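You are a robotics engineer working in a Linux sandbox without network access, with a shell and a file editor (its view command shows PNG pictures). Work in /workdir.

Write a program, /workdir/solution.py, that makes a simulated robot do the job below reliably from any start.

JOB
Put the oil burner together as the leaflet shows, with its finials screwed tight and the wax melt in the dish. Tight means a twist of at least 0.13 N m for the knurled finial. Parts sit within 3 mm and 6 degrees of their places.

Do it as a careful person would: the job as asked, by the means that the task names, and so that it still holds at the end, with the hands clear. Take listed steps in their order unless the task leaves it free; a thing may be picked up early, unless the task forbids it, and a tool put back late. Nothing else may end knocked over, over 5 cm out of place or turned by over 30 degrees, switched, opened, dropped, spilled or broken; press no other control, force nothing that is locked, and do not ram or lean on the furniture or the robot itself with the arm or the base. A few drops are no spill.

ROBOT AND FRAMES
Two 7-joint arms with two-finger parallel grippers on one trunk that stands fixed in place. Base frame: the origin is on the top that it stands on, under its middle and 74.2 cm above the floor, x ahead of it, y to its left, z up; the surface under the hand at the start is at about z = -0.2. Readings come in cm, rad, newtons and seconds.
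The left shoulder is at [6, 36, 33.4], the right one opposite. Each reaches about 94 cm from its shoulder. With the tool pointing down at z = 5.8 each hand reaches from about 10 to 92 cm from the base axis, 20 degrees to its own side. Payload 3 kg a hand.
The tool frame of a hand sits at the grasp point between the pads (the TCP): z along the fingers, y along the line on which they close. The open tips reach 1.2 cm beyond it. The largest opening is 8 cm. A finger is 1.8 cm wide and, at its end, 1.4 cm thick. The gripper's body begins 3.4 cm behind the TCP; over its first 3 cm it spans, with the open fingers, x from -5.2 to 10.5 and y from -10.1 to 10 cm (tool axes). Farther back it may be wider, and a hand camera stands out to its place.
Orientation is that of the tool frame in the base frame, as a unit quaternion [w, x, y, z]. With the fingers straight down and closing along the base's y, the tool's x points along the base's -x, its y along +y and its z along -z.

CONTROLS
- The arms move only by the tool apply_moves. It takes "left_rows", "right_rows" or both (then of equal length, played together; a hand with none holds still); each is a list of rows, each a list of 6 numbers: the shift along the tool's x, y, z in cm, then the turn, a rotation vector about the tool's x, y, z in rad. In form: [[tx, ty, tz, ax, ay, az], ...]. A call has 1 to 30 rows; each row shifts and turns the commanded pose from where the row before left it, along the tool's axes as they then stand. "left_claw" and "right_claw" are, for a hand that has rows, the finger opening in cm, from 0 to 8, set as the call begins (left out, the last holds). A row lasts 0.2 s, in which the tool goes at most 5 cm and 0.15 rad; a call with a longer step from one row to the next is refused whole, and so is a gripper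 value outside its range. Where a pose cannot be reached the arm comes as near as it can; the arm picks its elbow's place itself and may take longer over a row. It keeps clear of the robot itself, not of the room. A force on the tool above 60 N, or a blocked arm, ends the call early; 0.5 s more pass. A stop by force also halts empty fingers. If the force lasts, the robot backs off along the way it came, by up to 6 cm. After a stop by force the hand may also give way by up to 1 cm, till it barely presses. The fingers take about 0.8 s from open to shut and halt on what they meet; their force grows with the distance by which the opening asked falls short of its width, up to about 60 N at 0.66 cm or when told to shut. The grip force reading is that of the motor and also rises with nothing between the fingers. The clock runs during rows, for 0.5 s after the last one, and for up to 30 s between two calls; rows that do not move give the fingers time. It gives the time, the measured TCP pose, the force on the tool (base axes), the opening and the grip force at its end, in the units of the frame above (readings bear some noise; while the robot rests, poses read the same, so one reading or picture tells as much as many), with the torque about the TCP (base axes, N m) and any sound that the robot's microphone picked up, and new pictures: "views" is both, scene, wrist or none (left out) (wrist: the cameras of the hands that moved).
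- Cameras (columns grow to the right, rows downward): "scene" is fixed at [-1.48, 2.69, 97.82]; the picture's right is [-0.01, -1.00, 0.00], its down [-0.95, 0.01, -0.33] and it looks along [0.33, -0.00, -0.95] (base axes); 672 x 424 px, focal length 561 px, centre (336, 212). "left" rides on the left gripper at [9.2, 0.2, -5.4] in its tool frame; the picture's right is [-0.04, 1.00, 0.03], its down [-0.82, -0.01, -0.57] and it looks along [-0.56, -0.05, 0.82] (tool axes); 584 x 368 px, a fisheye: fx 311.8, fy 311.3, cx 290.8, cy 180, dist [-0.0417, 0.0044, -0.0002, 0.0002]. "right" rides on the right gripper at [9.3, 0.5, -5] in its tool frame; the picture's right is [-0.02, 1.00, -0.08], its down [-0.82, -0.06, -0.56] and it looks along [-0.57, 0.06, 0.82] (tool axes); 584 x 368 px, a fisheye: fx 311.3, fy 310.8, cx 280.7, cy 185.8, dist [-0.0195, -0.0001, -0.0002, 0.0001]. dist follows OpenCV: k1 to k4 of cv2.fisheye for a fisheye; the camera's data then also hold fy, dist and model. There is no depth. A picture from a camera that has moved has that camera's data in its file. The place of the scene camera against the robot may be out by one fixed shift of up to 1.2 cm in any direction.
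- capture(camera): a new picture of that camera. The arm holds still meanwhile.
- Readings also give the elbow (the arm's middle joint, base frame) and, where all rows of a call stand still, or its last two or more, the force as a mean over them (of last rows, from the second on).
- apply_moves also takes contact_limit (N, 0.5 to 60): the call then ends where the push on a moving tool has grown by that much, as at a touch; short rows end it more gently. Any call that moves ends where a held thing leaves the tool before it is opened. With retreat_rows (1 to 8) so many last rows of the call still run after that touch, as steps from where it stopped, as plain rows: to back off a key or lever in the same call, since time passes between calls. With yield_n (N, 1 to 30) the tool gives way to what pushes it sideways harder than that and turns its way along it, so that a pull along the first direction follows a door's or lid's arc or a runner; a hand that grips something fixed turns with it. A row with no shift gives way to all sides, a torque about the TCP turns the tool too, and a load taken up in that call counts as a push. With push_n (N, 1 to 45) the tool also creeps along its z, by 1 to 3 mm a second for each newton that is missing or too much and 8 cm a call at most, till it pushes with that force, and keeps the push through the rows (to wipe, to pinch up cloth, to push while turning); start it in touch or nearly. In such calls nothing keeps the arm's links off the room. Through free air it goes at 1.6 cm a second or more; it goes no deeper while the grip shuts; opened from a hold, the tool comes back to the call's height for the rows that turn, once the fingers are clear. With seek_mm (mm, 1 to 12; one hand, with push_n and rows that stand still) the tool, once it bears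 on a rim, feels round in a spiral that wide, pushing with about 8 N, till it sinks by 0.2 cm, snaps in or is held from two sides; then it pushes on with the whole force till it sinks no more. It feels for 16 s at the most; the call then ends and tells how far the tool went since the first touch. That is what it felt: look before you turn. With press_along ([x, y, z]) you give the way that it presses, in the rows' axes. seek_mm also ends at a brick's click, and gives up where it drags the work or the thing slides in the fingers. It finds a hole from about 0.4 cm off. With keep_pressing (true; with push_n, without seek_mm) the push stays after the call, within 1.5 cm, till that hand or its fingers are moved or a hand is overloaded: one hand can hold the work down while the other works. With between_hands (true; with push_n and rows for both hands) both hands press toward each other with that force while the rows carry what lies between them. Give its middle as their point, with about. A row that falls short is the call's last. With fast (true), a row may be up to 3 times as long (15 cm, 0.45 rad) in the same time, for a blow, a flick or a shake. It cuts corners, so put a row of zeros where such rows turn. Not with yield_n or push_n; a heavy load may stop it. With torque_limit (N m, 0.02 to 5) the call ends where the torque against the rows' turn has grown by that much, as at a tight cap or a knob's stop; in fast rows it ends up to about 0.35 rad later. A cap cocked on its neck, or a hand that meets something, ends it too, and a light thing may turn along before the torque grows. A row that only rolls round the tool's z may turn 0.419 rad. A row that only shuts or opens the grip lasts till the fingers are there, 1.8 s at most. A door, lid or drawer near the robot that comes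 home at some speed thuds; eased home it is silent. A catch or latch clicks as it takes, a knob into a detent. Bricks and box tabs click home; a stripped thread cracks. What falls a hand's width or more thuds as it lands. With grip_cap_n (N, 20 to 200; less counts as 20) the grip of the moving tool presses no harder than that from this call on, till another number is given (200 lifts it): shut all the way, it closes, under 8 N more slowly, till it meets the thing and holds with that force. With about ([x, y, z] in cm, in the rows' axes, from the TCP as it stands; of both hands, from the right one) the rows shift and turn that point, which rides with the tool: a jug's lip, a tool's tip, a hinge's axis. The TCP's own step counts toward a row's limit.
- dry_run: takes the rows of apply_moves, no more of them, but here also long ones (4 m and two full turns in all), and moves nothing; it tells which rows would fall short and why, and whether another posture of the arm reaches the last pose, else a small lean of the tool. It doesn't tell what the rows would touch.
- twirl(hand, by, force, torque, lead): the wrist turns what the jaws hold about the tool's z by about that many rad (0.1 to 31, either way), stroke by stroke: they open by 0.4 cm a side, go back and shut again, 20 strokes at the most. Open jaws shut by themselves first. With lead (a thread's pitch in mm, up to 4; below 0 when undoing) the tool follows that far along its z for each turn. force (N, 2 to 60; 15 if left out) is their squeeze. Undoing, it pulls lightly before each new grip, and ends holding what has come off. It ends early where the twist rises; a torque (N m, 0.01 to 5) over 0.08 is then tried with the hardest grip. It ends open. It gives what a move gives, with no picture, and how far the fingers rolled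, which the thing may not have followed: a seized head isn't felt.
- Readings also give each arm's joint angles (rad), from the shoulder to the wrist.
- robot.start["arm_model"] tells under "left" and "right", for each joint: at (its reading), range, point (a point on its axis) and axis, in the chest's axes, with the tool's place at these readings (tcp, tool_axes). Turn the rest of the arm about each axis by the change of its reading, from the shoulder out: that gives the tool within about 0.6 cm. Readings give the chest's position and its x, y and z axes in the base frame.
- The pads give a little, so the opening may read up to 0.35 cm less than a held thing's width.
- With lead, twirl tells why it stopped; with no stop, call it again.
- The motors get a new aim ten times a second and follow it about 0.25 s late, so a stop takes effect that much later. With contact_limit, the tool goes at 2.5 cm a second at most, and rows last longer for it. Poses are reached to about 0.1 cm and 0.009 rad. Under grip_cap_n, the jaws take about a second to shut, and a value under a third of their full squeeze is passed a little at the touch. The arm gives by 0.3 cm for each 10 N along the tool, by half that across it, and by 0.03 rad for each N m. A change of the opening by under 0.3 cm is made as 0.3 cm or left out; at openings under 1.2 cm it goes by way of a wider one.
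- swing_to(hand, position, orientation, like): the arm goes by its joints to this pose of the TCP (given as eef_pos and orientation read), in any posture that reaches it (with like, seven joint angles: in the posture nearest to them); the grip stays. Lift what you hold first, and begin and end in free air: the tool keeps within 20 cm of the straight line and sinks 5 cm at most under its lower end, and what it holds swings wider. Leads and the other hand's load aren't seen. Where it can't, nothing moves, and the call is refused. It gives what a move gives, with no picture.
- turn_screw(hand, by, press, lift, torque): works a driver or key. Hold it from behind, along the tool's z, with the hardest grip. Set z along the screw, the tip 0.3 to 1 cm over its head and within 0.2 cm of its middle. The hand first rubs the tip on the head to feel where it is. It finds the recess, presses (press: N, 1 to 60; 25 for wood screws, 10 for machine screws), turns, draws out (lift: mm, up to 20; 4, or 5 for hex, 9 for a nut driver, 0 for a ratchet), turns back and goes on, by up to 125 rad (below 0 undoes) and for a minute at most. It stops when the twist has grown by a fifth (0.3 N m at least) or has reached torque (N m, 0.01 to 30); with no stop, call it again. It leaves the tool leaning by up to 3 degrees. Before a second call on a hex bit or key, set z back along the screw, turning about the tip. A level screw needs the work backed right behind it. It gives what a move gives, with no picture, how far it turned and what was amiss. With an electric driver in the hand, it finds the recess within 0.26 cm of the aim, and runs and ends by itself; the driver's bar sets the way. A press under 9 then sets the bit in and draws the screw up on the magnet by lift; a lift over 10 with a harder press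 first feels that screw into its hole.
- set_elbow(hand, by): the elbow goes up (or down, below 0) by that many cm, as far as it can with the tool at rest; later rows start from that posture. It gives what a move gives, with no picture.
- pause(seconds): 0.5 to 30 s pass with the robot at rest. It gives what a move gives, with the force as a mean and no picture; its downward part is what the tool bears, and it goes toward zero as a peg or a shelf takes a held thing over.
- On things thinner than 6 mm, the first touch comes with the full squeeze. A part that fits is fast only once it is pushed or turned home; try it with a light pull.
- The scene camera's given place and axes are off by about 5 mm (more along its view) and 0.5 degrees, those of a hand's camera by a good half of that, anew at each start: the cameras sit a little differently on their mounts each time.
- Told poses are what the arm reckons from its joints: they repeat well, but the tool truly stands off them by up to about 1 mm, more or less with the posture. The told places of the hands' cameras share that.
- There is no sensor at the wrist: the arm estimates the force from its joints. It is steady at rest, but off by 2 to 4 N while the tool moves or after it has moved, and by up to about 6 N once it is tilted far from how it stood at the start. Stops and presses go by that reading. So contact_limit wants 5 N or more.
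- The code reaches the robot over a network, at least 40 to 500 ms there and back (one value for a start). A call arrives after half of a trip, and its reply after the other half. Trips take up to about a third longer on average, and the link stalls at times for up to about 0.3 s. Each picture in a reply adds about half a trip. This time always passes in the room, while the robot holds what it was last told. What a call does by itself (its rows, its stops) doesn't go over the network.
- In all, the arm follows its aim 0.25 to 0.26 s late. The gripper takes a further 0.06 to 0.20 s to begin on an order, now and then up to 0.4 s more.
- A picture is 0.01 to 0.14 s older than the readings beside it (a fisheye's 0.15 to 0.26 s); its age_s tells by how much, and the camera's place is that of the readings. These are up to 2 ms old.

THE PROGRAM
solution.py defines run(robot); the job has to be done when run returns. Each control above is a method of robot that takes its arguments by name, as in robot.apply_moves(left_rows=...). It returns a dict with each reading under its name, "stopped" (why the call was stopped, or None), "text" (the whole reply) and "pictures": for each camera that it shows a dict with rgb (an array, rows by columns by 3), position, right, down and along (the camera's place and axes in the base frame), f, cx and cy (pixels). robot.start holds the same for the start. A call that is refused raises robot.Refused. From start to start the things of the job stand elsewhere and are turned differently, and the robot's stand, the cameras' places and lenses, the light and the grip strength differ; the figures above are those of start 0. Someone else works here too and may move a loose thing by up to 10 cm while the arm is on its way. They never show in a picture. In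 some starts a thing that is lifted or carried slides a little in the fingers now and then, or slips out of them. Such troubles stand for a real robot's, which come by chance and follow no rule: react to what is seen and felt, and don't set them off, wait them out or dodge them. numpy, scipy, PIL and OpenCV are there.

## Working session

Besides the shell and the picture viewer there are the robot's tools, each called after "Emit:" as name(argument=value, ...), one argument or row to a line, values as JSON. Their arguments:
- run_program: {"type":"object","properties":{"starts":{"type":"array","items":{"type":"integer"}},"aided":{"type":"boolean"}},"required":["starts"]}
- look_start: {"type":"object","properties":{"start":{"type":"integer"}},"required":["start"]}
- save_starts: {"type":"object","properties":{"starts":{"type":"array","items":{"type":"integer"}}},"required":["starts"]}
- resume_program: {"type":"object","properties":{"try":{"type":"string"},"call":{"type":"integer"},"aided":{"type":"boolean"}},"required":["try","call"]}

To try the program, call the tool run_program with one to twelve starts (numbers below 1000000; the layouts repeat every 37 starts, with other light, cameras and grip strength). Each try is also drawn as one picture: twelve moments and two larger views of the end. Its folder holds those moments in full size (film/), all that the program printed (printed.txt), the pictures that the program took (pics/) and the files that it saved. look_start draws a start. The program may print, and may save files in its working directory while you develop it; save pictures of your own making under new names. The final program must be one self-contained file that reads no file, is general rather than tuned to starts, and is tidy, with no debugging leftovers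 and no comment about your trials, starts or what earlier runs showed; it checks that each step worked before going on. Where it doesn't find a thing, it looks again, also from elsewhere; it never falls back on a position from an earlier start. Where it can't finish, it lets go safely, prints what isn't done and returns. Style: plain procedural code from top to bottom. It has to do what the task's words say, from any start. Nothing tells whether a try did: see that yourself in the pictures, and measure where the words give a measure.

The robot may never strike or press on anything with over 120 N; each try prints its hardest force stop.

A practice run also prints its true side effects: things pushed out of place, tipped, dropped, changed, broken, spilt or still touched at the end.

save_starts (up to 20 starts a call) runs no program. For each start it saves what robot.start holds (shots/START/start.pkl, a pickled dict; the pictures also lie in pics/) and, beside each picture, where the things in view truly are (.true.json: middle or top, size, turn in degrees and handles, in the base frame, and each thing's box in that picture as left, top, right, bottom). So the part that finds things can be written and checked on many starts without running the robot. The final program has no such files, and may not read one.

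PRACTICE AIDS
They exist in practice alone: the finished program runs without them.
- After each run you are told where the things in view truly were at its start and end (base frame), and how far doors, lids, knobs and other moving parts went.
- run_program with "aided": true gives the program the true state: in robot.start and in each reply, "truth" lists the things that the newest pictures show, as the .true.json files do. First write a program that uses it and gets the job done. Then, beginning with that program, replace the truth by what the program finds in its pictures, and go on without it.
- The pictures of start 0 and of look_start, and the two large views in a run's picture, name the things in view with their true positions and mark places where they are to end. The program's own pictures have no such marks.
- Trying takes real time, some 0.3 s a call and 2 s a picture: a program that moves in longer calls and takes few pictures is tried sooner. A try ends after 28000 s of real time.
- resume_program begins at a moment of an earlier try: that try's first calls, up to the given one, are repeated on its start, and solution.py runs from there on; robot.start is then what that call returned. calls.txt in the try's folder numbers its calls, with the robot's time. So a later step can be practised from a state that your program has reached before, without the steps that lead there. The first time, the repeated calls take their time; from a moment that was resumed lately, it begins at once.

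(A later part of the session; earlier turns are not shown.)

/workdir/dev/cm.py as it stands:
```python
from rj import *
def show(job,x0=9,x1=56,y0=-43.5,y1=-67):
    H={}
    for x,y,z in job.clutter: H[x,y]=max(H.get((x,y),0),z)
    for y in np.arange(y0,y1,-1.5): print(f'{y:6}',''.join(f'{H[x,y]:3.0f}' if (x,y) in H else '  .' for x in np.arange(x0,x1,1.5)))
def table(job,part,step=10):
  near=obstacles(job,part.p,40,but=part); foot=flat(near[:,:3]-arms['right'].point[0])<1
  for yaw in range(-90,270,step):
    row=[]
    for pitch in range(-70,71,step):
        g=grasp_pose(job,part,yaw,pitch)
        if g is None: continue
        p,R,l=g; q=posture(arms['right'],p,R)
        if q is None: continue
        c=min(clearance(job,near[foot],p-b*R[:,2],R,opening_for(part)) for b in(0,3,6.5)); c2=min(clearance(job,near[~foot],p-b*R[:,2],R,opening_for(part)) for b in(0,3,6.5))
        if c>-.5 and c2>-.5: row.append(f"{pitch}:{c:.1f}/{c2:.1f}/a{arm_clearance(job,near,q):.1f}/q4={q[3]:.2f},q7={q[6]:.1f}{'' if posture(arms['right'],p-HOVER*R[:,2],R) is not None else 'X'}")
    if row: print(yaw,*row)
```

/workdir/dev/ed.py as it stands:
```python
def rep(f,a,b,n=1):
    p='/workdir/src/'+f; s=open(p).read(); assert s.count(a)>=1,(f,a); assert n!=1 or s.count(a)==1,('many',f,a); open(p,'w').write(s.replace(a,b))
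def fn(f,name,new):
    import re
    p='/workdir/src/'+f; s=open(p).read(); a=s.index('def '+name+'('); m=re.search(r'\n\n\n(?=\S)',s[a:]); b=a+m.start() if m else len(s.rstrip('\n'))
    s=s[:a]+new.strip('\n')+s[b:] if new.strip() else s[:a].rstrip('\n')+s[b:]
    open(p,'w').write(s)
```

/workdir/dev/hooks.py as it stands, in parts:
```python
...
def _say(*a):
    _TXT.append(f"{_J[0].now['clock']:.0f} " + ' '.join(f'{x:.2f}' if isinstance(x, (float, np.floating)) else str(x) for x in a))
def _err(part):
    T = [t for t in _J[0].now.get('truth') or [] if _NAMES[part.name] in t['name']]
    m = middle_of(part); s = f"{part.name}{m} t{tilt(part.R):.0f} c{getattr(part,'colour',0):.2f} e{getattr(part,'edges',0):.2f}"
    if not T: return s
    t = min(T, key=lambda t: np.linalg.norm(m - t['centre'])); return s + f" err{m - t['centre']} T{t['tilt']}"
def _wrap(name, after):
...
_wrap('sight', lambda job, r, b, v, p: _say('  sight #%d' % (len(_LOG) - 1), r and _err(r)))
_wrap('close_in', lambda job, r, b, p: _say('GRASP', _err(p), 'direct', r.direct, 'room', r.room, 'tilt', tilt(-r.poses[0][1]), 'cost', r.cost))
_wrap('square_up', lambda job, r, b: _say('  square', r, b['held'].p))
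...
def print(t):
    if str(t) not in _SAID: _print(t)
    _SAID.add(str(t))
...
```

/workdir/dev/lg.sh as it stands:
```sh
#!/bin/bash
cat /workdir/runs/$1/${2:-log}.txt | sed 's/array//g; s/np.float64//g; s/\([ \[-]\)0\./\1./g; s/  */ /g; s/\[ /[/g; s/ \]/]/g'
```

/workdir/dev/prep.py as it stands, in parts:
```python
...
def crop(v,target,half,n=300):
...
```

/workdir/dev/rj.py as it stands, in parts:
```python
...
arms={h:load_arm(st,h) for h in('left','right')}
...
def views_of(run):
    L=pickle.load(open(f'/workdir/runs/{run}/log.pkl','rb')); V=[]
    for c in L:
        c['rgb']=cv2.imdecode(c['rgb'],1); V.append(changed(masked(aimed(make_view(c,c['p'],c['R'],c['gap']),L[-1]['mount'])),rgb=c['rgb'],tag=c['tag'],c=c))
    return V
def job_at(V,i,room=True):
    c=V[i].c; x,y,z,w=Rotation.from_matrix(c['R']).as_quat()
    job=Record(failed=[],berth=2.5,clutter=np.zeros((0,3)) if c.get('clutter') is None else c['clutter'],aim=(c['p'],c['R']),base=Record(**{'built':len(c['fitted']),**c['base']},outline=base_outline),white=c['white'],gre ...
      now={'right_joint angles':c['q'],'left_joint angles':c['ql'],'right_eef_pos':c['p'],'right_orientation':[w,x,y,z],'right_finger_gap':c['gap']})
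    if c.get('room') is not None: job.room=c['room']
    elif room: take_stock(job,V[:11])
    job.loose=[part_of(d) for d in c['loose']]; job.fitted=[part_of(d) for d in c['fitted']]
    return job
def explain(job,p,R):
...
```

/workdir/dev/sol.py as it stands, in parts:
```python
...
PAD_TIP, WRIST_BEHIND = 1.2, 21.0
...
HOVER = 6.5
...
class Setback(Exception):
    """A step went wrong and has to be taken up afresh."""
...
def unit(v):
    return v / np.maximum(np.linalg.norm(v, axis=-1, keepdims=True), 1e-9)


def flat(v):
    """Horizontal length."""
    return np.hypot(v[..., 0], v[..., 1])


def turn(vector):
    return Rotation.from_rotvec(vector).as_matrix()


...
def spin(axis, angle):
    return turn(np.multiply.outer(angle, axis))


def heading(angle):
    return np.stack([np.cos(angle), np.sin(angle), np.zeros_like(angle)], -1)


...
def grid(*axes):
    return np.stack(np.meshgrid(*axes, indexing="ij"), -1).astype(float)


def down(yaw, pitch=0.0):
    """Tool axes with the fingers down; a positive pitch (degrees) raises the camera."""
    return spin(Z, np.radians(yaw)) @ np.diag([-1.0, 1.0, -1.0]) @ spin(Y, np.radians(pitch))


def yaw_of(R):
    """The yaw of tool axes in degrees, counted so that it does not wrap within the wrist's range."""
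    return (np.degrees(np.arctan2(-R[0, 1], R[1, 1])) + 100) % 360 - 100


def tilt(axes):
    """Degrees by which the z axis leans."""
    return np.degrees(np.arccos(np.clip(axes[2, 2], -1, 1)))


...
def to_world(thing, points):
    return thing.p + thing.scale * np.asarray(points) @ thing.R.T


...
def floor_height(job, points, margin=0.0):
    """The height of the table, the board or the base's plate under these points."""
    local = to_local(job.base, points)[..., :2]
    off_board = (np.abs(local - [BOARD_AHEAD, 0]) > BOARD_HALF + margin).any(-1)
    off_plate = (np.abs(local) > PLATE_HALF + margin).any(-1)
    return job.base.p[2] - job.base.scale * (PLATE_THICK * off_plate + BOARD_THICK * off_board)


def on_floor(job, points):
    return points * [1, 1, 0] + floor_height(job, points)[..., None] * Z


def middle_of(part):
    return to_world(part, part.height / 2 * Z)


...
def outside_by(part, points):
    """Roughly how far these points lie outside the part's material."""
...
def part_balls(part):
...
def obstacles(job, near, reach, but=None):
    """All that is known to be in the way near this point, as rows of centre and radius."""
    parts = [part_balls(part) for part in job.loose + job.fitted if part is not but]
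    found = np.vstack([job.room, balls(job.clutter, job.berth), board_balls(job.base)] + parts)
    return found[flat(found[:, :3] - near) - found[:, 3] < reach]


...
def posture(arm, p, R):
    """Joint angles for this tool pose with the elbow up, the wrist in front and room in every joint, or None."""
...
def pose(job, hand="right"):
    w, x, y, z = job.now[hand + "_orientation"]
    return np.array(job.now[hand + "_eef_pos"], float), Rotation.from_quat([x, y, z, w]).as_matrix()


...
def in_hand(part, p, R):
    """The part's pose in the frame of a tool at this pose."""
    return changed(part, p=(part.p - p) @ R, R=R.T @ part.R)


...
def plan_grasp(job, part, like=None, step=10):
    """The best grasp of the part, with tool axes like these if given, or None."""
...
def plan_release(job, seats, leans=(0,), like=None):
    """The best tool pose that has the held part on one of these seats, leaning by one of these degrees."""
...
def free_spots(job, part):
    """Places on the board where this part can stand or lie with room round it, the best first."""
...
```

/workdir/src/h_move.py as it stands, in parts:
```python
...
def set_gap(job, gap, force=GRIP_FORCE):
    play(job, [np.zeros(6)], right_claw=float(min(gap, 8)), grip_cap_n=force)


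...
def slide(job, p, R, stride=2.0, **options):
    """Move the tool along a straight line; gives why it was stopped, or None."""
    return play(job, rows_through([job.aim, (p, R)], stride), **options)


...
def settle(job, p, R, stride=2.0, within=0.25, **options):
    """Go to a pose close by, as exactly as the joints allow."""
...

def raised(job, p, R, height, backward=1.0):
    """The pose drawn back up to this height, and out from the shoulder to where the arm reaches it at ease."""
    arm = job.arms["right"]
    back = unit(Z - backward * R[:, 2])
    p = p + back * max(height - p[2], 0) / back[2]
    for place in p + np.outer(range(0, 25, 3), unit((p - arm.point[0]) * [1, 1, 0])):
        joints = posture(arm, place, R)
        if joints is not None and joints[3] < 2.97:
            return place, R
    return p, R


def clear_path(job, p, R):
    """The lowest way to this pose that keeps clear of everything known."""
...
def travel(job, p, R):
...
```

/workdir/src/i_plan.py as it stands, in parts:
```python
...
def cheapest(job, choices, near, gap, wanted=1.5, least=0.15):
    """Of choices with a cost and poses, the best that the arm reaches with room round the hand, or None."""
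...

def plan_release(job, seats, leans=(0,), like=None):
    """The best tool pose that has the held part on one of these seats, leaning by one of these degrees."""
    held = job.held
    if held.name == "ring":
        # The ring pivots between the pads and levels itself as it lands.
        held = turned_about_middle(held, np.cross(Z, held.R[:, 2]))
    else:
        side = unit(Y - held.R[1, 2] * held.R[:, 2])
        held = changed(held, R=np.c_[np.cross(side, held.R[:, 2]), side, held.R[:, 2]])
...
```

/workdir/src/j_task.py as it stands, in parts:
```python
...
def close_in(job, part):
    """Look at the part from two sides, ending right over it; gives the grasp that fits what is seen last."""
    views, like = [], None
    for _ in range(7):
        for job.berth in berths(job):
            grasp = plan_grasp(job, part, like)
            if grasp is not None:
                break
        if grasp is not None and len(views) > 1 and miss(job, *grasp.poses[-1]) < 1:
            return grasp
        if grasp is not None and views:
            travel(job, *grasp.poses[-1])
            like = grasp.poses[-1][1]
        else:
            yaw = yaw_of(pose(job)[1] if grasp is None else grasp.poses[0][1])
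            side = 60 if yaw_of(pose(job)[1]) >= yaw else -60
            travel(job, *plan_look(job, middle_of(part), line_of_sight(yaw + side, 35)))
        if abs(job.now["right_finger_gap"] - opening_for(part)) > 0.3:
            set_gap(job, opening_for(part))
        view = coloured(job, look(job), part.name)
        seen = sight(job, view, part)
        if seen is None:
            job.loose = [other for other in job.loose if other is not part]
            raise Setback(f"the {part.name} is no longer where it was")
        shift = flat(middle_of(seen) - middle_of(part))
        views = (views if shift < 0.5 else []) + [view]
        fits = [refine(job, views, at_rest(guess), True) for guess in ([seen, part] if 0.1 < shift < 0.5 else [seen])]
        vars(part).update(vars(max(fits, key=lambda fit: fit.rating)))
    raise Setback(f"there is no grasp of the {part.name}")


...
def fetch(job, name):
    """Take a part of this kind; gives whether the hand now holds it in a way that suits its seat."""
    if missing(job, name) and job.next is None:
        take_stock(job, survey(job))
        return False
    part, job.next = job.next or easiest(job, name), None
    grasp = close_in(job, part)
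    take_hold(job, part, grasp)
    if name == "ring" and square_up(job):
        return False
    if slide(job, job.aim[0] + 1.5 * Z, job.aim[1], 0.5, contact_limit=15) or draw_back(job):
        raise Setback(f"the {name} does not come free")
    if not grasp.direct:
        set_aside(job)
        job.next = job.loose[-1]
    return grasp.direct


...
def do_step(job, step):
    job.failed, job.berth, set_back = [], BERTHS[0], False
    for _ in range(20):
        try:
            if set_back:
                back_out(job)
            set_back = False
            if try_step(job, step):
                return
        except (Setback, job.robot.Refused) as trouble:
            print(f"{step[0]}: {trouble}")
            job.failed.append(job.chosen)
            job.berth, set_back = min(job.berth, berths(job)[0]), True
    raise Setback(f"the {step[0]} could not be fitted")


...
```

Emit:
run_program(
  starts=[145,146,147,148,149,150],
  aided=true,
)

```text
start 145: the program ran to its end; ended at 1517 s after 882 calls; force stops 0; side effects: none; picture: runs/031_start145/film.png
truly, at the start (base frame, cm): candle cup middle [12.9, 13.0, 0.4], turned -159.0 degrees; pink tea light middle [14.7, -6.5, 0.4], turned 49.0 degrees; glass wind shield middle [42.0, 0.7, 3.0], turned -139.0 degrees; brass dish ring middle [34.7, 23.0, 1.6], turned 89.0 degrees; wooden column middle [22.8, 16.3, 4.0], turned -135.0 degrees; wooden column middle [25.0, 20.1, 4.0], turned 42.0 degrees; wooden column middle [21.7, 27.3, 4.0], turned 33.0 degrees; ceramic dish middle [31.0, -15.7, 1.4], turned 112.0 degrees; lavender wax melt middle [31.0, -8.0, 1.3], turned -121.0 degrees; knurled finial middle [31.4, -25.2, 1.5], turned 132.0 degrees; knurled finial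 middle [37.3, -14.4, 1.5], turned -5.0 degrees; knurled finial middle [52.2, -19.9, 0.6], turned 7.0 degrees; oil burner leaflet middle [57.3, 5.0, 12.8], turned -89.0 degrees; clothes peg jaw middle [83.5, -22.6, 11.1], turned to -0.0 degrees (shut 0.0, open 21.0); clothes peg middle [84.0, -23.4, 11.1], turned -144.0 degrees; blue t-shirt middle [41.2, 50.5, 2.4], its own corners (two of the hem, then the upper outer ends) [[34.9, 52.3, -0.3], [37.8, 43.6, -0.3], [40.9, 40.9, -0.3], [36.8, 58.7, -0.3]], the middle of its top edge [51.2, 48.5, -0.3], 20% lying open
truly, at the end (base frame, cm): candle cup middle [26.8, 3.6, 2.8], turned 2.0 degrees; pink tea light middle [26.8, 3.6, 3.8], turned 39.0 degrees; glass wind shield middle [26.8, 3.7, 4.5], turned -69.0 degrees; brass dish ring middle [34.7, 23.0, 1.6], turned 89.0 degrees; wooden column middle [31.1, 3.6, 5.5], turned -127.0 degrees; wooden column middle [24.5, 7.4, 5.5], turned 30.0 degrees; wooden column middle [33.9, 17.3, 1.1], turned -89.0 degrees; ceramic dish middle [31.0, -15.7, 1.4], turned 112.0 degrees; lavender wax melt middle [31.0, -8.0, 1.3], turned -121.0 degrees; knurled finial middle [31.4, -25.2, 1.5], turned 132.0 degrees; knurled finial middle [37.3, -14.4, 1.5], turned -5.0 degrees; knurled finial middle [52.2, -19.9, 0.6], turned 7.0 degrees; marble burner base middle [26.7, 3.6, 5.4], turned -90.0 degrees; oil burner leaflet middle [57.3, 5.0, 12.8], turned -89.0 degrees; green work board middle [30.0, 3.6, 0.7], turned -90.0 degrees; blue t-shirt middle [41.2, 50.5, 2.4], its own corners (two of the hem, then the upper outer ends) [[34.9, 52.3, -0.3], [37.8, 43.6, -0.3], [40.9, 40.9, -0.3], [36.8, 58.7, -0.3]], the middle of its top edge [51.2, 48.5, -0.3], 20% lying open
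truly, parts that move: clothes peg jaw turns from 0 (shut) to 21 (open) degrees: -0 at the start, -0 to -0 on the way, -0 at the end; clothes peg jaw turns from 0 (shut) to 21 (open) degrees: -0 at the start, -0 to -0 on the way, -0 at the end; clothes peg jaw turns from 0 (shut) to 21 (open) degrees: -0 at the start, -0 to -0 on the way, -0 at the end
shield: the shield slipped out of the fingers
column: the column slipped out of the fingers
column: there is no grasp of the column
Stopped: the column could not be fitted. Not done: column, ring, finial, finial, finial, dish, melt
fitted 5 clock 1517.2 cpu 316

start 146: the program ran to its end; ended at 1062 s after 583 calls; force stops 0; side effects: none; picture: runs/031_start146/film.png
truly, at the start (base frame, cm): candle cup middle [13.2, -10.7, 0.1], turned 177.0 degrees; pink tea light middle [10.4, -21.9, 0.1], turned 83.0 degrees; glass wind shield middle [18.2, -37.2, 1.9], turned 70.0 degrees; brass dish ring middle [37.8, 20.1, 1.3], turned 96.0 degrees; wooden column middle [25.5, 15.9, 3.7], turned 143.0 degrees; wooden column middle [26.9, 19.0, 3.7], turned 94.0 degrees; wooden column middle [25.2, 25.5, 3.7], turned 123.0 degrees; ceramic dish middle [34.4, -10.3, 1.1], turned -8.0 degrees; lavender wax melt middle [44.1, -25.6, 1.0], turned 65.0 degrees; knurled finial middle [22.9, -35.1, 0.3], turned -42.0 degrees; knurled finial middle [42.9, -31.8, 0.3], turned -85.0 degrees; knurled finial middle [37.2, -35.2, 0.3], turned 50.0 degrees; blue t-shirt middle [42.8, 48.2, 2.0], its own corners (two of the hem, then the upper outer ends) [[36.4, 49.7, -0.6], [39.7, 41.2, -0.6], [42.8, 38.6, -0.6], [38.0, 56.2, -0.6]], the middle of its top edge [52.8, 46.7, -0.6], 20% lying open
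truly, at the end (base frame, cm): candle cup middle [30.3, 0.7, 2.5], turned 100.0 degrees; pink tea light middle [30.4, 0.7, 3.5], turned 59.0 degrees; glass wind shield middle [30.3, 0.7, 4.3], turned -63.0 degrees; brass dish ring middle [29.8, 1.5, 9.0], turned 33.0 degrees; wooden column middle [28.3, -3.3, 5.2], turned -60.0 degrees; wooden column middle [34.9, 0.9, 5.2], turned -95.0 degrees; wooden column middle [27.9, 4.5, 5.2], turned 30.0 degrees; ceramic dish middle [34.4, -10.3, 1.1], turned -8.0 degrees; lavender wax melt middle [44.1, -25.6, 1.0], turned 65.0 degrees; knurled finial middle [22.9, -35.1, 0.3], turned -42.0 degrees; knurled finial middle [42.9, -31.8, 0.3], turned -85.0 degrees; knurled finial middle [37.3, -35.2, 0.3], turned 50.0 degrees; marble burner base middle [30.3, 0.7, 5.1], turned -87.0 degrees; green work board middle [33.6, 0.8, 0.4], turned -87.0 degrees; oil burner leaflet middle [58.9, 1.9, 12.5], turned -87.0 degrees; blue t-shirt middle [42.8, 48.2, 2.0], its own corners (two of the hem, then the upper outer ends) [[36.4, 49.7, -0.6], [39.7, 41.2, -0.6], [42.8, 38.6, -0.6], [38.0, 56.2, -0.6]], the middle of its top edge [52.8, 46.7, -0.6], 20% lying open
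shield: the shield slipped out of the fingers
column: the column slipped out of the fingers
Stopped: enough. Not done: finial, finial, finial, dish, melt
fitted 7 clock 1061.9 cpu 118

start 147: the program ran to its end; ended at 1114 s after 610 calls; force stops 0; side effects: none; picture: runs/031_start147/film.png
truly, at the start (base frame, cm): candle cup middle [23.4, -18.4, 1.4], turned 123.0 degrees; pink tea light middle [12.9, -10.2, 0.5], turned -159.0 degrees; glass wind shield middle [16.6, -43.6, 2.3], turned 163.0 degrees; brass dish ring middle [39.7, 13.7, 1.7], turned -88.0 degrees; wooden column middle [27.5, 8.0, 4.0], turned -163.0 degrees; wooden column middle [27.7, 15.5, 4.0], turned 150.0 degrees; wooden column middle [27.5, 20.4, 4.0], turned -79.0 degrees; ceramic dish middle [35.8, -23.0, 1.5], turned -148.0 degrees; lavender wax melt middle [43.7, -28.0, 1.4], turned -175.0 degrees; knurled finial middle [39.9, -14.4, 1.6], turned 23.0 degrees; knurled finial middle [24.0, -31.1, 1.6], turned 75.0 degrees; knurled finial middle [41.3, -24.0, 1.6], turned 171.0 degrees; oil burner leaflet middle [60.9, -6.1, 13.0], turned -88.0 degrees; blue t-shirt middle [46.9, 41.8, 2.5], its own corners (two of the hem, then the upper outer ends) [[40.7, 43.8, -0.1], [43.3, 35.0, -0.1], [46.3, 32.2, -0.2], [42.8, 50.2, -0.2]], the middle of its top edge [56.8, 39.5, -0.1], 20% lying open; clothes peg middle [90.6, -27.4, 11.2], turned 168.0 degrees; clothes peg jaw middle [90.8, -26.5, 11.3], turned to -0.0 degrees (shut 0.0, open 21.0)
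truly, at the end (base frame, cm): candle cup middle [30.9, -4.6, 2.9], turned 102.0 degrees; pink tea light middle [31.0, -4.6, 3.8], turned -172.0 degrees; glass wind shield middle [31.0, -4.6, 4.6], turned 141.0 degrees; brass dish ring middle [31.9, -4.6, 9.2], turned -92.0 degrees; wooden column middle [28.9, -0.8, 5.5], turned -4.0 degrees; wooden column middle [35.3, -4.7, 5.5], turned -84.0 degrees; wooden column middle [28.7, -8.3, 5.5], turned -164.0 degrees; ceramic dish middle [35.9, -23.0, 1.5], turned -148.0 degrees; lavender wax melt middle [43.7, -28.0, 1.4], turned -175.0 degrees; knurled finial middle [39.9, -14.4, 1.6], turned 23.0 degrees; knurled finial middle [24.0, -31.1, 1.6], turned 75.0 degrees; knurled finial middle [41.3, -24.0, 1.6], turned 171.0 degrees; marble burner base middle [30.9, -4.6, 5.4], turned -91.0 degrees; green work board middle [34.1, -4.7, 0.8], turned -92.0 degrees; oil burner leaflet middle [60.9, -6.1, 13.0], turned -88.0 degrees
truly, parts that move: clothes peg jaw turns from 0 (shut) to 21 (open) degrees: -0 at the start, -0 to -0 on the way, -0 at the end; clothes peg jaw turns from 0 (shut) to 21 (open) degrees: -0 at the start, -0 to -0 on the way, -0 at the end; clothes peg jaw turns from 0 (shut) to 21 (open) degrees: -0 at the start, -0 to -0 on the way, -0 at the end
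tea light: the tea light slipped out of the fingers
shield: the shield slipped out of the fingers
column: the column slipped out of the fingers
Stopped: enough. Not done: finial, finial, finial, dish, melt
fitted 7 clock 1113.9 cpu 132

start 148: the program ran to its end; ended at 876 s after 549 calls; force stops 0; side effects: none; picture: runs/031_start148/film.png
truly, at the start (base frame, cm): candle cup middle [25.7, -12.8, 1.5], turned -102.0 degrees; pink tea light middle [12.2, -11.7, 0.6], turned 45.0 degrees; glass wind shield middle [40.2, 13.8, 3.3], turned 165.0 degrees; brass dish ring middle [36.6, 24.3, 1.8], turned 89.0 degrees; wooden column middle [24.7, 17.7, 4.2], turned -57.0 degrees; wooden column middle [24.5, 23.2, 4.2], turned 152.0 degrees; wooden column middle [25.5, 26.8, 4.2], turned -128.0 degrees; ceramic dish middle [40.9, -31.4, 0.8], turned -69.0 degrees; lavender wax melt middle [27.0, -22.9, 1.5], turned -121.0 degrees; knurled finial middle [47.2, -14.5, 1.2], turned -7.0 degrees; knurled finial middle [40.8, -7.5, 1.7], turned -60.0 degrees; knurled finial middle [9.0, -21.7, 0.8], turned 62.0 degrees; blue t-shirt middle [41.7, 52.6, 2.6], its own corners (two of the hem, then the upper outer ends) [[35.3, 54.1, -0.1], [38.6, 45.5, -0.1], [41.8, 43.0, -0.1], [36.9, 60.6, -0.1]], the middle of its top edge [51.8, 51.0, -0.1], 20% lying open; laundry detergent middle [61.0, -42.7, 14.1], turned 68.0 degrees; oil burner leaflet middle [60.3, 9.4, 13.0], turned -88.0 degrees; spray bottle middle [84.6, 45.8, 24.3], turned -67.0 degrees
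truly, at the end (base frame, cm): candle cup middle [29.3, 5.0, 3.0], turned -129.0 degrees; pink tea light middle [29.3, 5.0, 4.0], turned -43.0 degrees; glass wind shield middle [29.3, 5.0, 4.8], turned -11.0 degrees; brass dish ring middle [28.9, 4.2, 9.5], turned 153.0 degrees; wooden column middle [33.8, 5.3, 5.7], turned -90.0 degrees; wooden column middle [27.2, 1.1, 5.7], turned 111.0 degrees; wooden column middle [26.9, 8.8, 5.7], turned -131.0 degrees; ceramic dish middle [40.9, -31.4, 0.8], turned -69.0 degrees; lavender wax melt middle [27.0, -22.9, 1.5], turned -121.0 degrees; knurled finial middle [47.2, -14.5, 1.2], turned -7.0 degrees; knurled finial middle [40.8, -7.5, 1.7], turned -60.0 degrees; knurled finial middle [9.0, -21.7, 0.8], turned 62.0 degrees; marble burner base middle [29.3, 5.1, 5.7], turned -87.0 degrees; green work board middle [32.6, 5.2, 0.9], turned -87.0 degrees; oil burner leaflet middle [60.3, 9.4, 13.0], turned -88.0 degrees; blue t-shirt middle [41.7, 52.6, 2.6], its own corners (two of the hem, then the upper outer ends) [[35.3, 54.1, -0.1], [38.6, 45.5, -0.1], [41.8, 43.0, -0.1], [36.9, 60.6, -0.1]], the middle of its top edge [51.8, 51.0, -0.1], 20% lying open
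shield: the fingers missed the shield
shield: the shield slipped out of the fingers
column: the column slipped out of the fingers
Stopped: enough. Not done: finial, finial, finial, dish, melt
fitted 7 clock 875.5 cpu 122

start 149: the program ran to its end; ended at 759 s after 460 calls; force stops 0; side effects: none; picture: runs/031_start149/film.png
truly, at the start (base frame, cm): candle cup middle [8.1, -15.8, -0.1], turned 144.0 degrees; pink tea light middle [23.3, -29.6, 0.7], turned 18.0 degrees; glass wind shield middle [31.9, -28.2, 2.5], turned -143.0 degrees; brass dish ring middle [34.9, 10.4, 1.0], turned 89.0 degrees; wooden column middle [23.2, 4.5, 3.4], turned -124.0 degrees; wooden column middle [23.8, 11.0, 3.4], turned -33.0 degrees; wooden column middle [23.4, 16.3, 3.4], turned -1.0 degrees; ceramic dish middle [17.7, -46.5, 0.0], turned 93.0 degrees; lavender wax melt middle [40.1, -14.5, 0.8], turned 94.0 degrees; knurled finial middle [41.6, -31.2, 0.9], turned -36.0 degrees; knurled finial middle [36.1, -16.8, 0.9], turned -153.0 degrees; knurled finial middle [32.7, -43.2, 0.1], turned 41.0 degrees; sealed water bottle middle [51.9, -51.3, 9.8], turned -22.0 degrees; oil burner leaflet middle [57.7, -7.8, 12.3], turned -93.0 degrees; spray bottle middle [80.4, 37.5, 23.6], turned -34.0 degrees; clothes peg middle [86.1, -28.7, 10.6], turned 177.0 degrees
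truly, at the end (base frame, cm): candle cup middle [27.2, -8.0, 2.3], turned 107.0 degrees; pink tea light middle [27.2, -8.0, 3.2], turned 41.0 degrees; glass wind shield middle [27.2, -7.9, 4.0], turned 88.0 degrees; brass dish ring middle [34.9, 10.4, 1.0], turned 89.0 degrees; wooden column middle [25.7, 7.4, 0.6], turned 30.0 degrees; wooden column middle [34.5, 2.3, 0.6], turned 67.0 degrees; wooden column middle [34.9, -0.4, 1.5], turned 172.0 degrees; ceramic dish middle [17.7, -46.5, 0.0], turned 93.0 degrees; lavender wax melt middle [40.1, -14.5, 0.8], turned 94.0 degrees; knurled finial middle [41.6, -31.2, 0.9], turned -36.0 degrees; knurled finial middle [36.1, -16.8, 0.9], turned -153.0 degrees; knurled finial middle [32.7, -43.2, 0.1], turned 41.0 degrees; marble burner base middle [27.3, -8.0, 4.8], turned -88.0 degrees; green work board middle [30.6, -7.9, 0.1], turned -88.0 degrees; blue t-shirt middle [40.7, 39.3, 1.8], its own corners (two of the hem, then the upper outer ends) [[34.4, 40.9, -0.8], [37.5, 32.3, -0.8], [40.6, 29.7, -0.8], [36.1, 47.4, -0.8]], the middle of its top edge [50.8, 37.5, -0.8], 20% lying open
truly, parts that move: clothes peg jaw turns from 0 (shut) to 21 (open) degrees: -0 at the start, -0 to -0 on the way, -0 at the end
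shield: the shield slipped out of the fingers
column: the column slipped out of the fingers
column: the column is no longer where it was
column: there is no clear way for the arm
Stopped: the column could not be fitted. Not done: column, column, column, ring, finial, finial, finial, dish, melt
there is no clear way for the arm
fitted 3 clock 758.8 cpu 142

start 150: the program ran to its end; ended at 1079 s after 573 calls; force stops 0; side effects: none; picture: runs/031_start150/film.png
truly, at the start (base frame, cm): candle cup middle [14.2, 7.4, 0.3], turned -7.0 degrees; pink tea light middle [17.6, -21.8, 0.9], turned 152.0 degrees; glass wind shield middle [41.1, 7.3, 3.0], turned 22.0 degrees; brass dish ring middle [36.3, 19.7, 1.5], turned 88.0 degrees; wooden column middle [24.2, 14.9, 4.0], turned -121.0 degrees; wooden column middle [25.0, 19.0, 4.0], turned -88.0 degrees; wooden column middle [26.1, 25.0, 4.0], turned -34.0 degrees; ceramic dish middle [31.8, -13.4, 1.3], turned 70.0 degrees; lavender wax melt middle [40.7, -27.1, 1.2], turned -131.0 degrees; knurled finial middle [38.2, -36.1, 0.5], turned -88.0 degrees; knurled finial middle [31.0, -37.2, 0.5], turned -59.0 degrees; knurled finial middle [21.1, -28.3, 1.4], turned 133.0 degrees; clothes peg middle [85.7, -24.7, 10.9], turned 111.0 degrees; clothes peg jaw middle [86.6, -24.5, 10.9], turned to -0.0 degrees (shut 0.0, open 21.0); clothes peg jaw middle [84.3, -33.1, 10.9], turned to -0.0 degrees (shut 0.0, open 21.0); clothes peg middle [84.0, -34.0, 10.9], turned 163.0 degrees
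truly, at the end (base frame, cm): candle cup middle [27.7, 0.2, 2.8], turned -17.0 degrees; pink tea light middle [27.8, 0.2, 3.8], turned 179.0 degrees; glass wind shield middle [27.7, 0.1, 4.6], turned 31.0 degrees; brass dish ring middle [27.2, 1.1, 9.5], turned 30.0 degrees; wooden column middle [25.5, 4.3, 5.6], turned -145.0 degrees; wooden column middle [32.4, 0.2, 5.6], turned -34.0 degrees; wooden column middle [25.4, -3.8, 5.6], turned 137.0 degrees; ceramic dish middle [31.8, -13.4, 1.3], turned 70.0 degrees; lavender wax melt middle [40.7, -27.1, 1.2], turned -131.0 degrees; knurled finial middle [38.2, -36.1, 0.5], turned -88.0 degrees; knurled finial middle [31.0, -37.2, 0.5], turned -59.0 degrees; knurled finial middle [21.1, -28.3, 1.4], turned 133.0 degrees; marble burner base middle [27.7, 0.2, 5.5], turned -90.0 degrees; green work board middle [31.2, 0.2, 0.5], turned -90.0 degrees; oil burner leaflet middle [58.4, 3.8, 12.7], turned -87.0 degrees; blue t-shirt middle [43.0, 47.0, 2.2], its own corners (two of the hem, then the upper outer ends) [[36.7, 48.8, -0.4], [39.5, 40.1, -0.4], [42.5, 37.4, -0.5], [38.6, 55.3, -0.5]], the middle of its top edge [53.0, 44.9, -0.4], 20% lying open
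truly, parts that move: clothes peg jaw turns from 0 (shut) to 21 (open) degrees: -0 at the start, -0 to -0 on the way, -0 at the end; clothes peg jaw turns from 0 (shut) to 21 (open) degrees: -0 at the start, -0 to -0 on the way, -0 at the end; spray bottle trigger turns from 0 (shut) to 20 (open) degrees: -0 at the start, -0 to -0 on the way, -0 at the end
shield: the shield slipped out of the fingers
column: the column slipped out of the fingers
column: the column is no longer where it was
Stopped: enough. Not done: finial, finial, finial, dish, melt
fitted 7 clock 1078.5 cpu 123
```

```bash
cd /workdir/dev && ./lg.sh 031_start149 | awk '$1>380' | grep -v "^ " | uniq -f1 | cut -c1-150 | tail -32; cat > x.py <<'EOF'
from cm import *
V=views_of('031_start145'); W=views_of('031_start149')
a=[crop(v,[33.9,19,1.1],11,400) for v in (V[-1],V[-2],V[-3])]
b=[crop(v,[32,2,1.1],11,400) for v in sorted(W[-12:],key=lambda v:np.linalg.norm(v.eye-[32,2,1]))[:3]]
cv2.imwrite('/tmp/a.png',np.vstack([np.hstack(a),np.hstack(b)]))
EOF
python3 x.py
```

```text
505 held 1.50 column[23.78 11.06 3.34] t0 c0.87 e0.77 err[-.02 -.04 -.06] T0
509 INJECT column[28.85 2.73 12.87] t1 c0.87 e0.77 err[-.05 -.07 -.13] T0
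510 SETBACK play the column slipped out of the fingers
512 base True [.02 -.02 .] .66
516 base True [-.01 .01 .] .65
519 base True [-. -. .] .64
519 SEAT #71 None
543 stock #78 [27.21 -8. 1.3] .98 [.33 .08 -.46 . -. -.] 
562 sight #78 column[30.21 3.22 3.36] t0 c0.75 e0.66 err[.01 .02 -.04] T0
564 sight #79 column[30.22 3.26 3.36] t0 c0.65 e0.57 err[.02 .06 -.04] T0
564 GRASP column[30.22 3.26 3.36] t0 c0.72 e0.60 err[.02 .06 -.04] T0 direct True room 1.50 tilt .00 cost .02
571 held 1.39 column[30.22 3.24 3.35] t0 c0.72 e0.60 err[.12 .04 -.05] T0
575 INJECT column[30.8 1.26 11.04] t0 c0.72 e0.60 err[.1 .06 -.06] T0
576 SETBACK play the column slipped out of the fingers
580 base True [-.01 .01 .] .56
587 base True [.01 .01 .] .59
590 base True [-.01 . .] .61
590 SEAT #83 None
615 stock #90 [27.2 -7.98 1.3] .98 [.33 .08 -.46 . -. -.] 
633 sight #90 column[34.79 -.38 1.57] t75 c0.74 e0.62 err[-.11 .02 .07] T76
637 sight #91 None
637 SETBACK close_in the column is no longer where it was
658 stock #98 [27.2 -7.98 1.3] .98 [.33 .08 -.46 . -. -.] 
690 stock #104 [27.2 -7.98 1.3] .98 [.33 .08 -.46 . -. -.] 
708 sight #104 column[28.47 3.05 .56] t90 c0.90 e0.62 err[-.03 .05 -.04] T90
719 sight #105 column[28.5 2.95 .56] t90 c0.73 e0.64 err[. -.05 -.04] T90
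719 GRASP column[28.47 3.04 .56] t90 c0.82 e0.64 err[-.03 .04 -.04] T90 direct False room .91 tilt 30.00 cost 12.22
727 held 1.34 column[28.52 3.07 .56] t90 c0.82 e0.64 err[.02 -.03 -.04] T90
730 SETBACK travel there is no clear way for the arm
752 stop [24.3 9.33 2.54] [.2, -.3, 3.0] ['contact_limit'] []
753 stop [24.3 9.29 2.55] [2.7, -1.5, 3.8] ['contact_limit'] []
753 lower 2.73Traceback (most recent call last):
  File "/workdir/dev/x.py", line 5, in <module>
    cv2.imwrite('/tmp/a.png',np.vstack([np.hstack(a),np.hstack(b)]))
                                        ~~~~~~~~~^^^
    arrs = atleast_1d(*tup)
    result = asanyarray(ary)
ValueError: setting an array element with a sequence. The requested array has an inhomogeneous shape after 1 dimensions. The detected shape was (2,) + inhomogeneous part.
```

View /tmp/a.png

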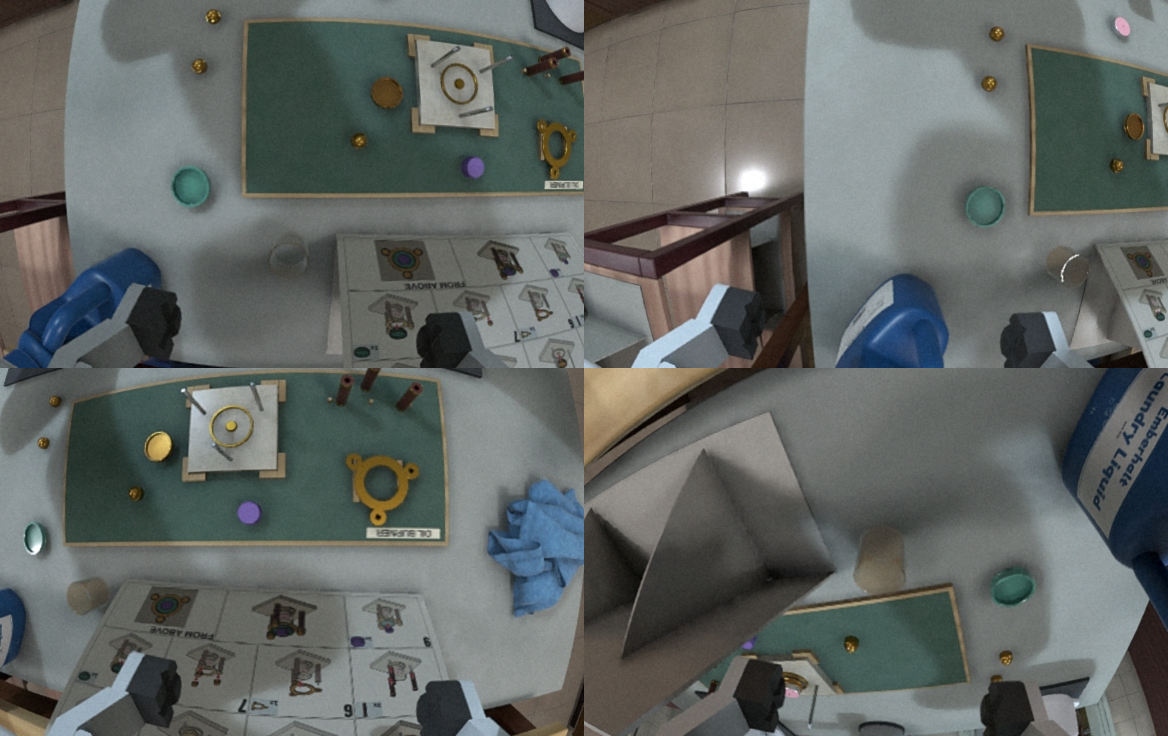

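```bash
cd /workdir/dev && cat > x.py <<'EOF'
from cm import *
V=views_of('031_start145'); W=views_of('031_start149')
a=[crop(v,[33.9,19,1.1],11,400)[0] for v in sorted(V[-12:],key=lambda v:np.linalg.norm(v.eye-[34,19,1]))[:2]]
b=[crop(W[105],[30,3,1.1],11,400)[0]]
cv2.imwrite('/tmp/b.png',np.hstack(a+b))
EOF
python3 x.py; ./lg.sh 031_start149 trace | awk '$2>718' | cut -c1-220 | head -12
```

```text
330 718.6 follow/follow 13[2.01 2.31 -2.71 -.17 .01 -1.41] {} p[25.23 7.73 7.08] q[.36 .72 .95 2.15 -1.04 1.26 -3.33] F[-1. -2.2 1.1] M[.19 . -.05] g2.61 []
331 719.4 close_in/look 1[. . . . . .] {'views': 'wrist'} p[25.24 7.73 7.08] q[.36 .72 .95 2.15 -1.04 1.26 -3.32] F[-.6 -2.2 1.2] M[.16 .01 -.06] g2.61 []
332 722.4 take_hold/settle 9[-.03 -.02 4. -. -. .] {'contact_limit': 8} p[26.4 6.09 3.6] q[.36 .76 .88 2.17 -1.11 1.21 -3.29] F[-.3 -1.1 3.] M[.09 .03 -.1] g2.61 []
333 724.9 take_hold/settle 10[-.01 -.01 2.5 -. . .] {'contact_limit': 8} p[27.04 5.09 1.53] q[.37 .79 .84 2.17 -1.16 1.18 -3.28] F[.2 -.5 2.3] M[.13 .12 -.13] g2.61 []
334 725.7 take_hold/settle 1[-.01 . .03 . -. .] {'contact_limit': 8} p[27.14 5.04 1.52] q[.37 .79 .84 2.17 -1.16 1.18 -3.28] F[-.3 -.6 1.9] M[.09 .09 -.16] g2.61 []
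335 727.1 take_hold/set_gap 1[. . . . . .] {'right_claw': .0, 'grip_cap_n': 25} p[27.15 5.04 1.52] q[.37 .79 .84 2.17 -1.16 1.18 -3.28] F[-.1 -1.1 2.5] M[.16 .16 -.13] g1.34 []
336 728.5 try_step/fetch 4[-.75 -. -1.3 . . .] {'contact_limit': 15} p[27.1 5.07 2.94] q[.35 .76 .87 2.19 -1.13 1.18 -3.29] F[.7 -1.8 .5] M[.13 -.04 -.22] g1.34 []
337 729.6 fetch/draw_back 3[. . -5. . . .] {} p[25.66 7.11 7.39] q[.34 .7 .96 2.17 -1.04 1.25 -3.33] F[.3 -2.5 1.4] M[.34 .14 -.18] g1.34 []
338 731.2 back_out/draw_back 3[. . -5. . . .] {} p[24.23 9.18 11.65] q[.34 .65 1.03 2.13 -.95 1.32 -3.37] F[. -1.6 1.2] M[.18 .08 -.27] g1.34 []
339 740.4 leave/lower 30[1.79 . 3.1 . . .] {'contact_limit': 6} p[24.25 9.21 8.15] q[.39 .72 .96 2.11 -1.01 1.29 -3.33] F[-.7 -1.7 2.7] M[.29 .03 -.14] g1.34 []
340 746.9 leave/lower 30[1.79 . 3.1 . . .] {'contact_limit': 6} p[24.22 9.29 4.62] q[.44 .79 .9 2.09 -1.07 1.26 -3.29] F[.2 -2.4 2.4] M[.34 .1 -.13] g1.34 []
341 751.6 leave/lower 30[1.79 . 3.1 . . .] {'contact_limit': 6} p[24.3 9.33 2.54] q[.47 .84 .86 2.07 -1.1 1.25 -3.27] F[.2 -.3 3.] M[.23 . -.12] g1.34 [] STOP stopped in row 21 (right hand): the force on the tool changed
```

View /tmp/b.png

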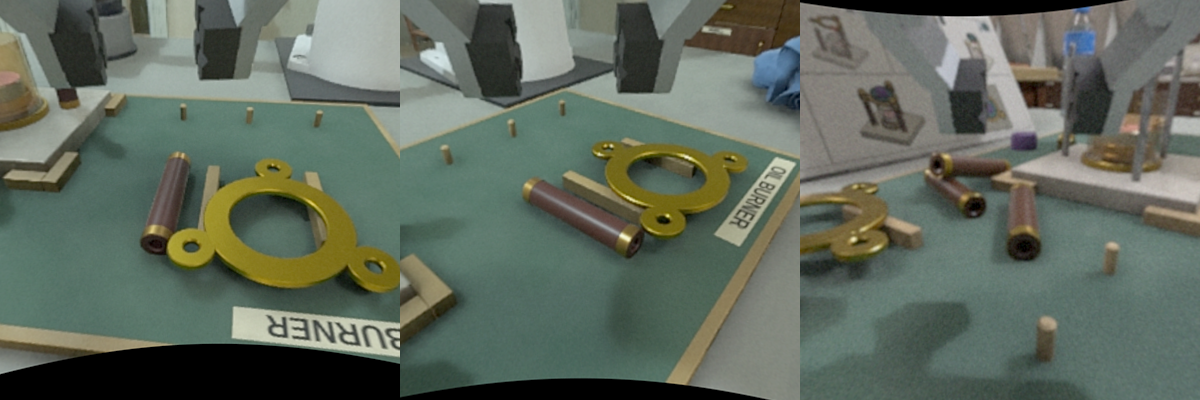

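```bash
cd /workdir/dev && cat > x.py <<'EOF'
from cm import *
V=views_of('031_start149'); job=job_at(V,105); part=min([p for p in job.loose if p.name=='column'],key=lambda p:flat(middle_of(p)-[28.5,3,0]))
g=plan_grasp(job,part,V[105].R); job.loose=[p for p in job.loose if p is not part]
job.held=in_hand(g.part,*g.poses[0]); job.now['right_eef_pos']=[24.23,9.18,11.65]; job.now['right_joint angles']=[.34,.65,1.03,2.13,-.95,1.32,-3.37]; job.now['right_finger_gap']=1.34
print(arms['right'].range, posture(arms['right'],*pose(job)))
for k in range(2):
    r=plan_release(job,free_spots(job,job.held),[0,5,-5,90,-90]); print(yaw_of(r.poses[1][1]),r.cost,tilt(-r.poses[1][1])); job.failed.append(job.chosen)
    explain(job,*r.poses[1])
EOF
python3 x.py | cut -c1-220 | head -50
```

```text
[[-2.86  2.86]
 [-1.73  1.73]
 [-2.86  2.86]
 [ 0.1   3.04]
 [-2.86  2.86]
 [-0.58  3.12]
 [-3.65  2.08]] [ 0.33  0.67  1.05  2.13 -0.96  1.34 -3.36]
71.47877806575414 7.8934552877064075 59.999999999999986
from [24.23  9.18 11.65] [ 0.34  0.65  1.03  2.13 -0.95  1.32 -3.37] to [ 37.97 -22.7    9.77] [ 0.66  0.41  0.    2.3  -0.51  1.41 -0.23] 7.155869505890989 3.384713459467126
1.0 0.0 -0.93 14 33 [34.15 -4.74  9.84] 6.76
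16.0 None
21.0 None
27.0 None
35.0 None
42.0 None
0.0 0.0 -0.93 14 33 [34.15 -4.74  9.84] 6.76
16.0 None
21.0 None
27.0 None
35.0 None
42.0 None
-78.52122193424587 8.327065448783557 59.99999999999997
from [24.23  9.18 11.65] [ 0.34  0.65  1.03  2.13 -0.95  1.32 -3.37] to [ 37.87 -24.44   9.77] [-0.42  0.22  0.34  2.68  1.13  1.07  0.3 ] 7.155869505890989 3.384713459467126
1.0 0.0 -0.96 20 53 [31.75 -7.74  8.38] 3.3
16.0 None
21.0 None
27.0 None
35.0 None
42.0 None
0.0 0.0 -0.96 20 53 [31.75 -7.74  8.38] 3.3
16.0 None
21.0 None
27.0 None
35.0 None
42.0 None
```

```bash
cd /workdir/dev && cat > e1.py <<'EOF'
from ed import *
fn('h_move.py','raised','''
def raised(job, p, R, height, backward=1.0):
    """The pose drawn back up to this height, then out from the shoulder or rolled till the arm reaches it at ease."""
    arm = job.arms["right"]
    back = unit(Z - backward * R[:, 2])
    p = p + back * max(height - p[2], 0) / back[2]
    for roll, out in grid((0, 0.7, -0.7), range(0, 25, 3)).reshape(-1, 2):
        eased = p + out * unit((p - arm.point[0]) * [1, 1, 0]), R @ spin(Z, roll)
        joints = posture(arm, *eased)
        if joints is not None and joints[3] < 2.97:
            return eased
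    return p, R
''')
rep('i_plan.py','''def plan_release(''','''def plan_push(job, part):
    """The best stroke of the shut fingertips that slides a low part toward open ground, or None."""
    near, body = obstacles(job, part.p, 40, but=part), part_balls(part)[:, :3]
    if np.ptp(body[:, 2]) > 4:
        return None
    choices = []
    for yaw, share, aside in grid(range(0, 360, 15), (0.1, 0.5, 0.9), (0, -0.6, 0.6)).reshape(-1, 3):
        way = heading(np.radians(yaw))
        steps = np.outer(np.arange(0, 4.6, 0.5), way)
        rooms = (outside_by(part, near[:, :3] - steps[:, None]) - near[:, 3]).min(1)
        floors = floor_height(job, body + steps[:, None]).max(1)
        starts = to_world(part, share * part.height * Z) + aside * np.cross(Z, way) - 1.1 * steps
        starts = starts[outside_by(part, starts) > 1.8]
        if len(starts) and rooms.min() > min(rooms[0], 0.2) - 0.15 and floors.max() <= floors[0]:
            places = starts[0] + (PAD_TIP - 0.3) * Z + np.vstack([steps[::3], HOVER * Z])
            choices += [Record(poses=[(p, down(yaw + quarter, pitch)) for p in places],
                               cost=abs(aside) + abs(pitch) / 20 - 2 * min(rooms[-3], 3))
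                        for quarter, pitch in grid(range(0, 360, 90), (0, -20, 20)).reshape(-1, 2)]
    return cheapest(job, choices, near, 0, wanted=1)


def plan_release(''')
rep('j_task.py','''gives the grasp that fits what is seen last."""''','''gives the grasp that fits what is seen last, or None."""''')
rep('j_task.py','''            return grasp
        if grasp is not None and views:''','''            return grasp
        if grasp is None and len(views) > 2:
            return None
        if grasp is not None and views:''')
rep('j_task.py','''    raise Setback(f"there is no grasp of the {part.name}")
''','''    raise Setback(f"the views of the {part.name} do not agree")


def push_free(job, part):
    """Slide a part that is too hemmed in to be grasped a little way toward open ground."""
    push = plan_push(job, part)
    if push is None:
        raise Setback(f"there is no grasp of the {part.name}")
    start, *_, end, over = push.poses
    job.failed.append(start)
    set_gap(job, 0)
    travel(job, *over)
    settle(job, *start, 0.4, contact_limit=8)
    slide(job, *end, 0.2, contact_limit=7)
    slide(job, job.aim[0] + HOVER * Z, job.aim[1])
''')
rep('j_task.py','''    grasp = close_in(job, part)
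''','''    grasp = close_in(job, part)
    if grasp is None:
        push_free(job, part)
        return False
''')
rep('j_task.py','for _ in range(20):','for _ in range(30):')
EOF
python3 e1.py; python3 - <<'EOF'
s=open('/workdir/dev/hooks.py').read()
s=s.replace("_wrap('close_in', lambda job, r, b, p: _say(","_wrap('push_free', lambda job, r, b, p: _say('PUSHED', _err(p), job.failed[-1][0], pose(job)[0]))\n_wrap('close_in', lambda job, r, b, p: r and _say(")
open('/workdir/dev/hooks.py','w').write(s)
EOF
python3 x.py | cut -c1-120 | sed -n 8,16p; cat > x2.py <<'EOF'
from cm import *
import time
V=views_of('031_start145'); job=job_at(V,len(V)-1); part=[p for p in job.loose if p.name=='column'][0]
def go():
  job.failed=[]; print(middle_of(part),part.R[:,2])
  for k in range(3):
    t=time.time(); r=plan_push(job,part); print(r and (round(r.cost,1),round(r.room,1),r.poses[0][0],r.poses[-2][0],round(yaw_of(r.poses[0][1])),round(tilt(-r.poses[0][1]))),round(time.time()-t,1)); job.failed.append(job.chosen)
go()
for m,d in (([9.3,2.1],[.2,-1]),([14.3,-12],[0,1]),([0,7.9],[1,0])):
    R=turn(np.cross(Z,unit(np.r_[d,0]))*np.pi/2); vars(part).update(R=R,p=on_floor(job,to_world(job.base,np.r_[m,0]))+.74*Z-3.5*R[:,2]); go()
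EOF
python3 x2.py | sed 's/np.float64//g; s/array//g' | cut -c1-200
```

```text
71.47877806575414 7.8934552877064075 59.999999999999986
from [24.23  9.18 11.65] [ 0.34  0.65  1.03  2.13 -0.95  1.32 -3.37] to [ 37.97 -22.7    9.77] [ 0.66  0.41  0.    2.3  
1.0 0.0 -0.93 14 33 [34.15 -4.74  9.84] 6.76
1.0 16.0 0.09 21 38 [35.89 -6.67 15.14] 5.4
1.0 21.0 3.38 37 38 [ 37.97 -22.7    9.77] 4.14
1.0 27.0 3.38 37 38 [ 37.97 -22.7    9.77] 3.85
1.0 35.0 3.38 38 39 [ 37.97 -22.7    9.77] 2.49
1.0 42.0 3.38 40 41 [ 37.97 -22.7    9.77] 1.32
0.0 0.0 -0.93 14 33 [34.15 -4.74  9.84] 6.76
[33.91 17.33  1.15] [1.   0.02 0.  ]
((-4.7), (0.5), ([28.92, 19.83,  2.05]), ([31.17, 15.93,  2.05]), 210, 0) 0.4
((-4.4), (0.5), ([28.92, 19.83,  2.05]), ([31.17, 15.93,  2.05]), 30, 0) 0.4
((-2.5), (0.2), ([28.33, 19.18,  2.05]), ([31.51, 16.  ,  2.05]), 135, 0) 0.7
[35.86  5.76  1.15] [ 0.2  -0.98  0.  ]
((-3.4), (0.6), ([35.31, 11.28,  2.05]), ([35.31,  6.78,  2.05]), 180, 0) 0.8
((-2.8), (0.5), ([36.28,  0.18,  2.05]), ([37.45,  4.52,  2.05]), -15, 0) 0.9
((-2.5), (0.4), ([35.56, -0.2 ,  2.05]), ([36.73,  4.15,  2.05]), 165, 20) 0.9
[40.92 -7.95  1.15] [0. 1. 0.]
((-5.8), 1, ([38.2 , -7.85,  2.05]), ([41.38, -4.67,  2.05]), 225, 0) 0.6
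((-5.8), (0.9), ([38.2 , -5.23,  2.05]), ([41.38, -8.41,  2.05]), 135, 0) 0.5
((-5.7), (0.8), ([38.2 , -2.41,  2.05]), ([41.38, -5.59,  2.05]), 135, 0) 0.5
[26.7  11.37  1.15] [1. 0. 0.]
((0.9), (0.7), ([21.13, 11.97,  2.05]), ([25.63, 11.97,  2.05]), 90, 0) 0.5
((1.3), (0.6), ([32.28, 11.97,  2.05]), ([27.78, 11.97,  2.05]), -90, 0) 0.6
((2.5), (0.4), ([21.13, 11.97,  2.05]), ([25.63, 11.97,  2.05]), -90, 20) 0.6
```

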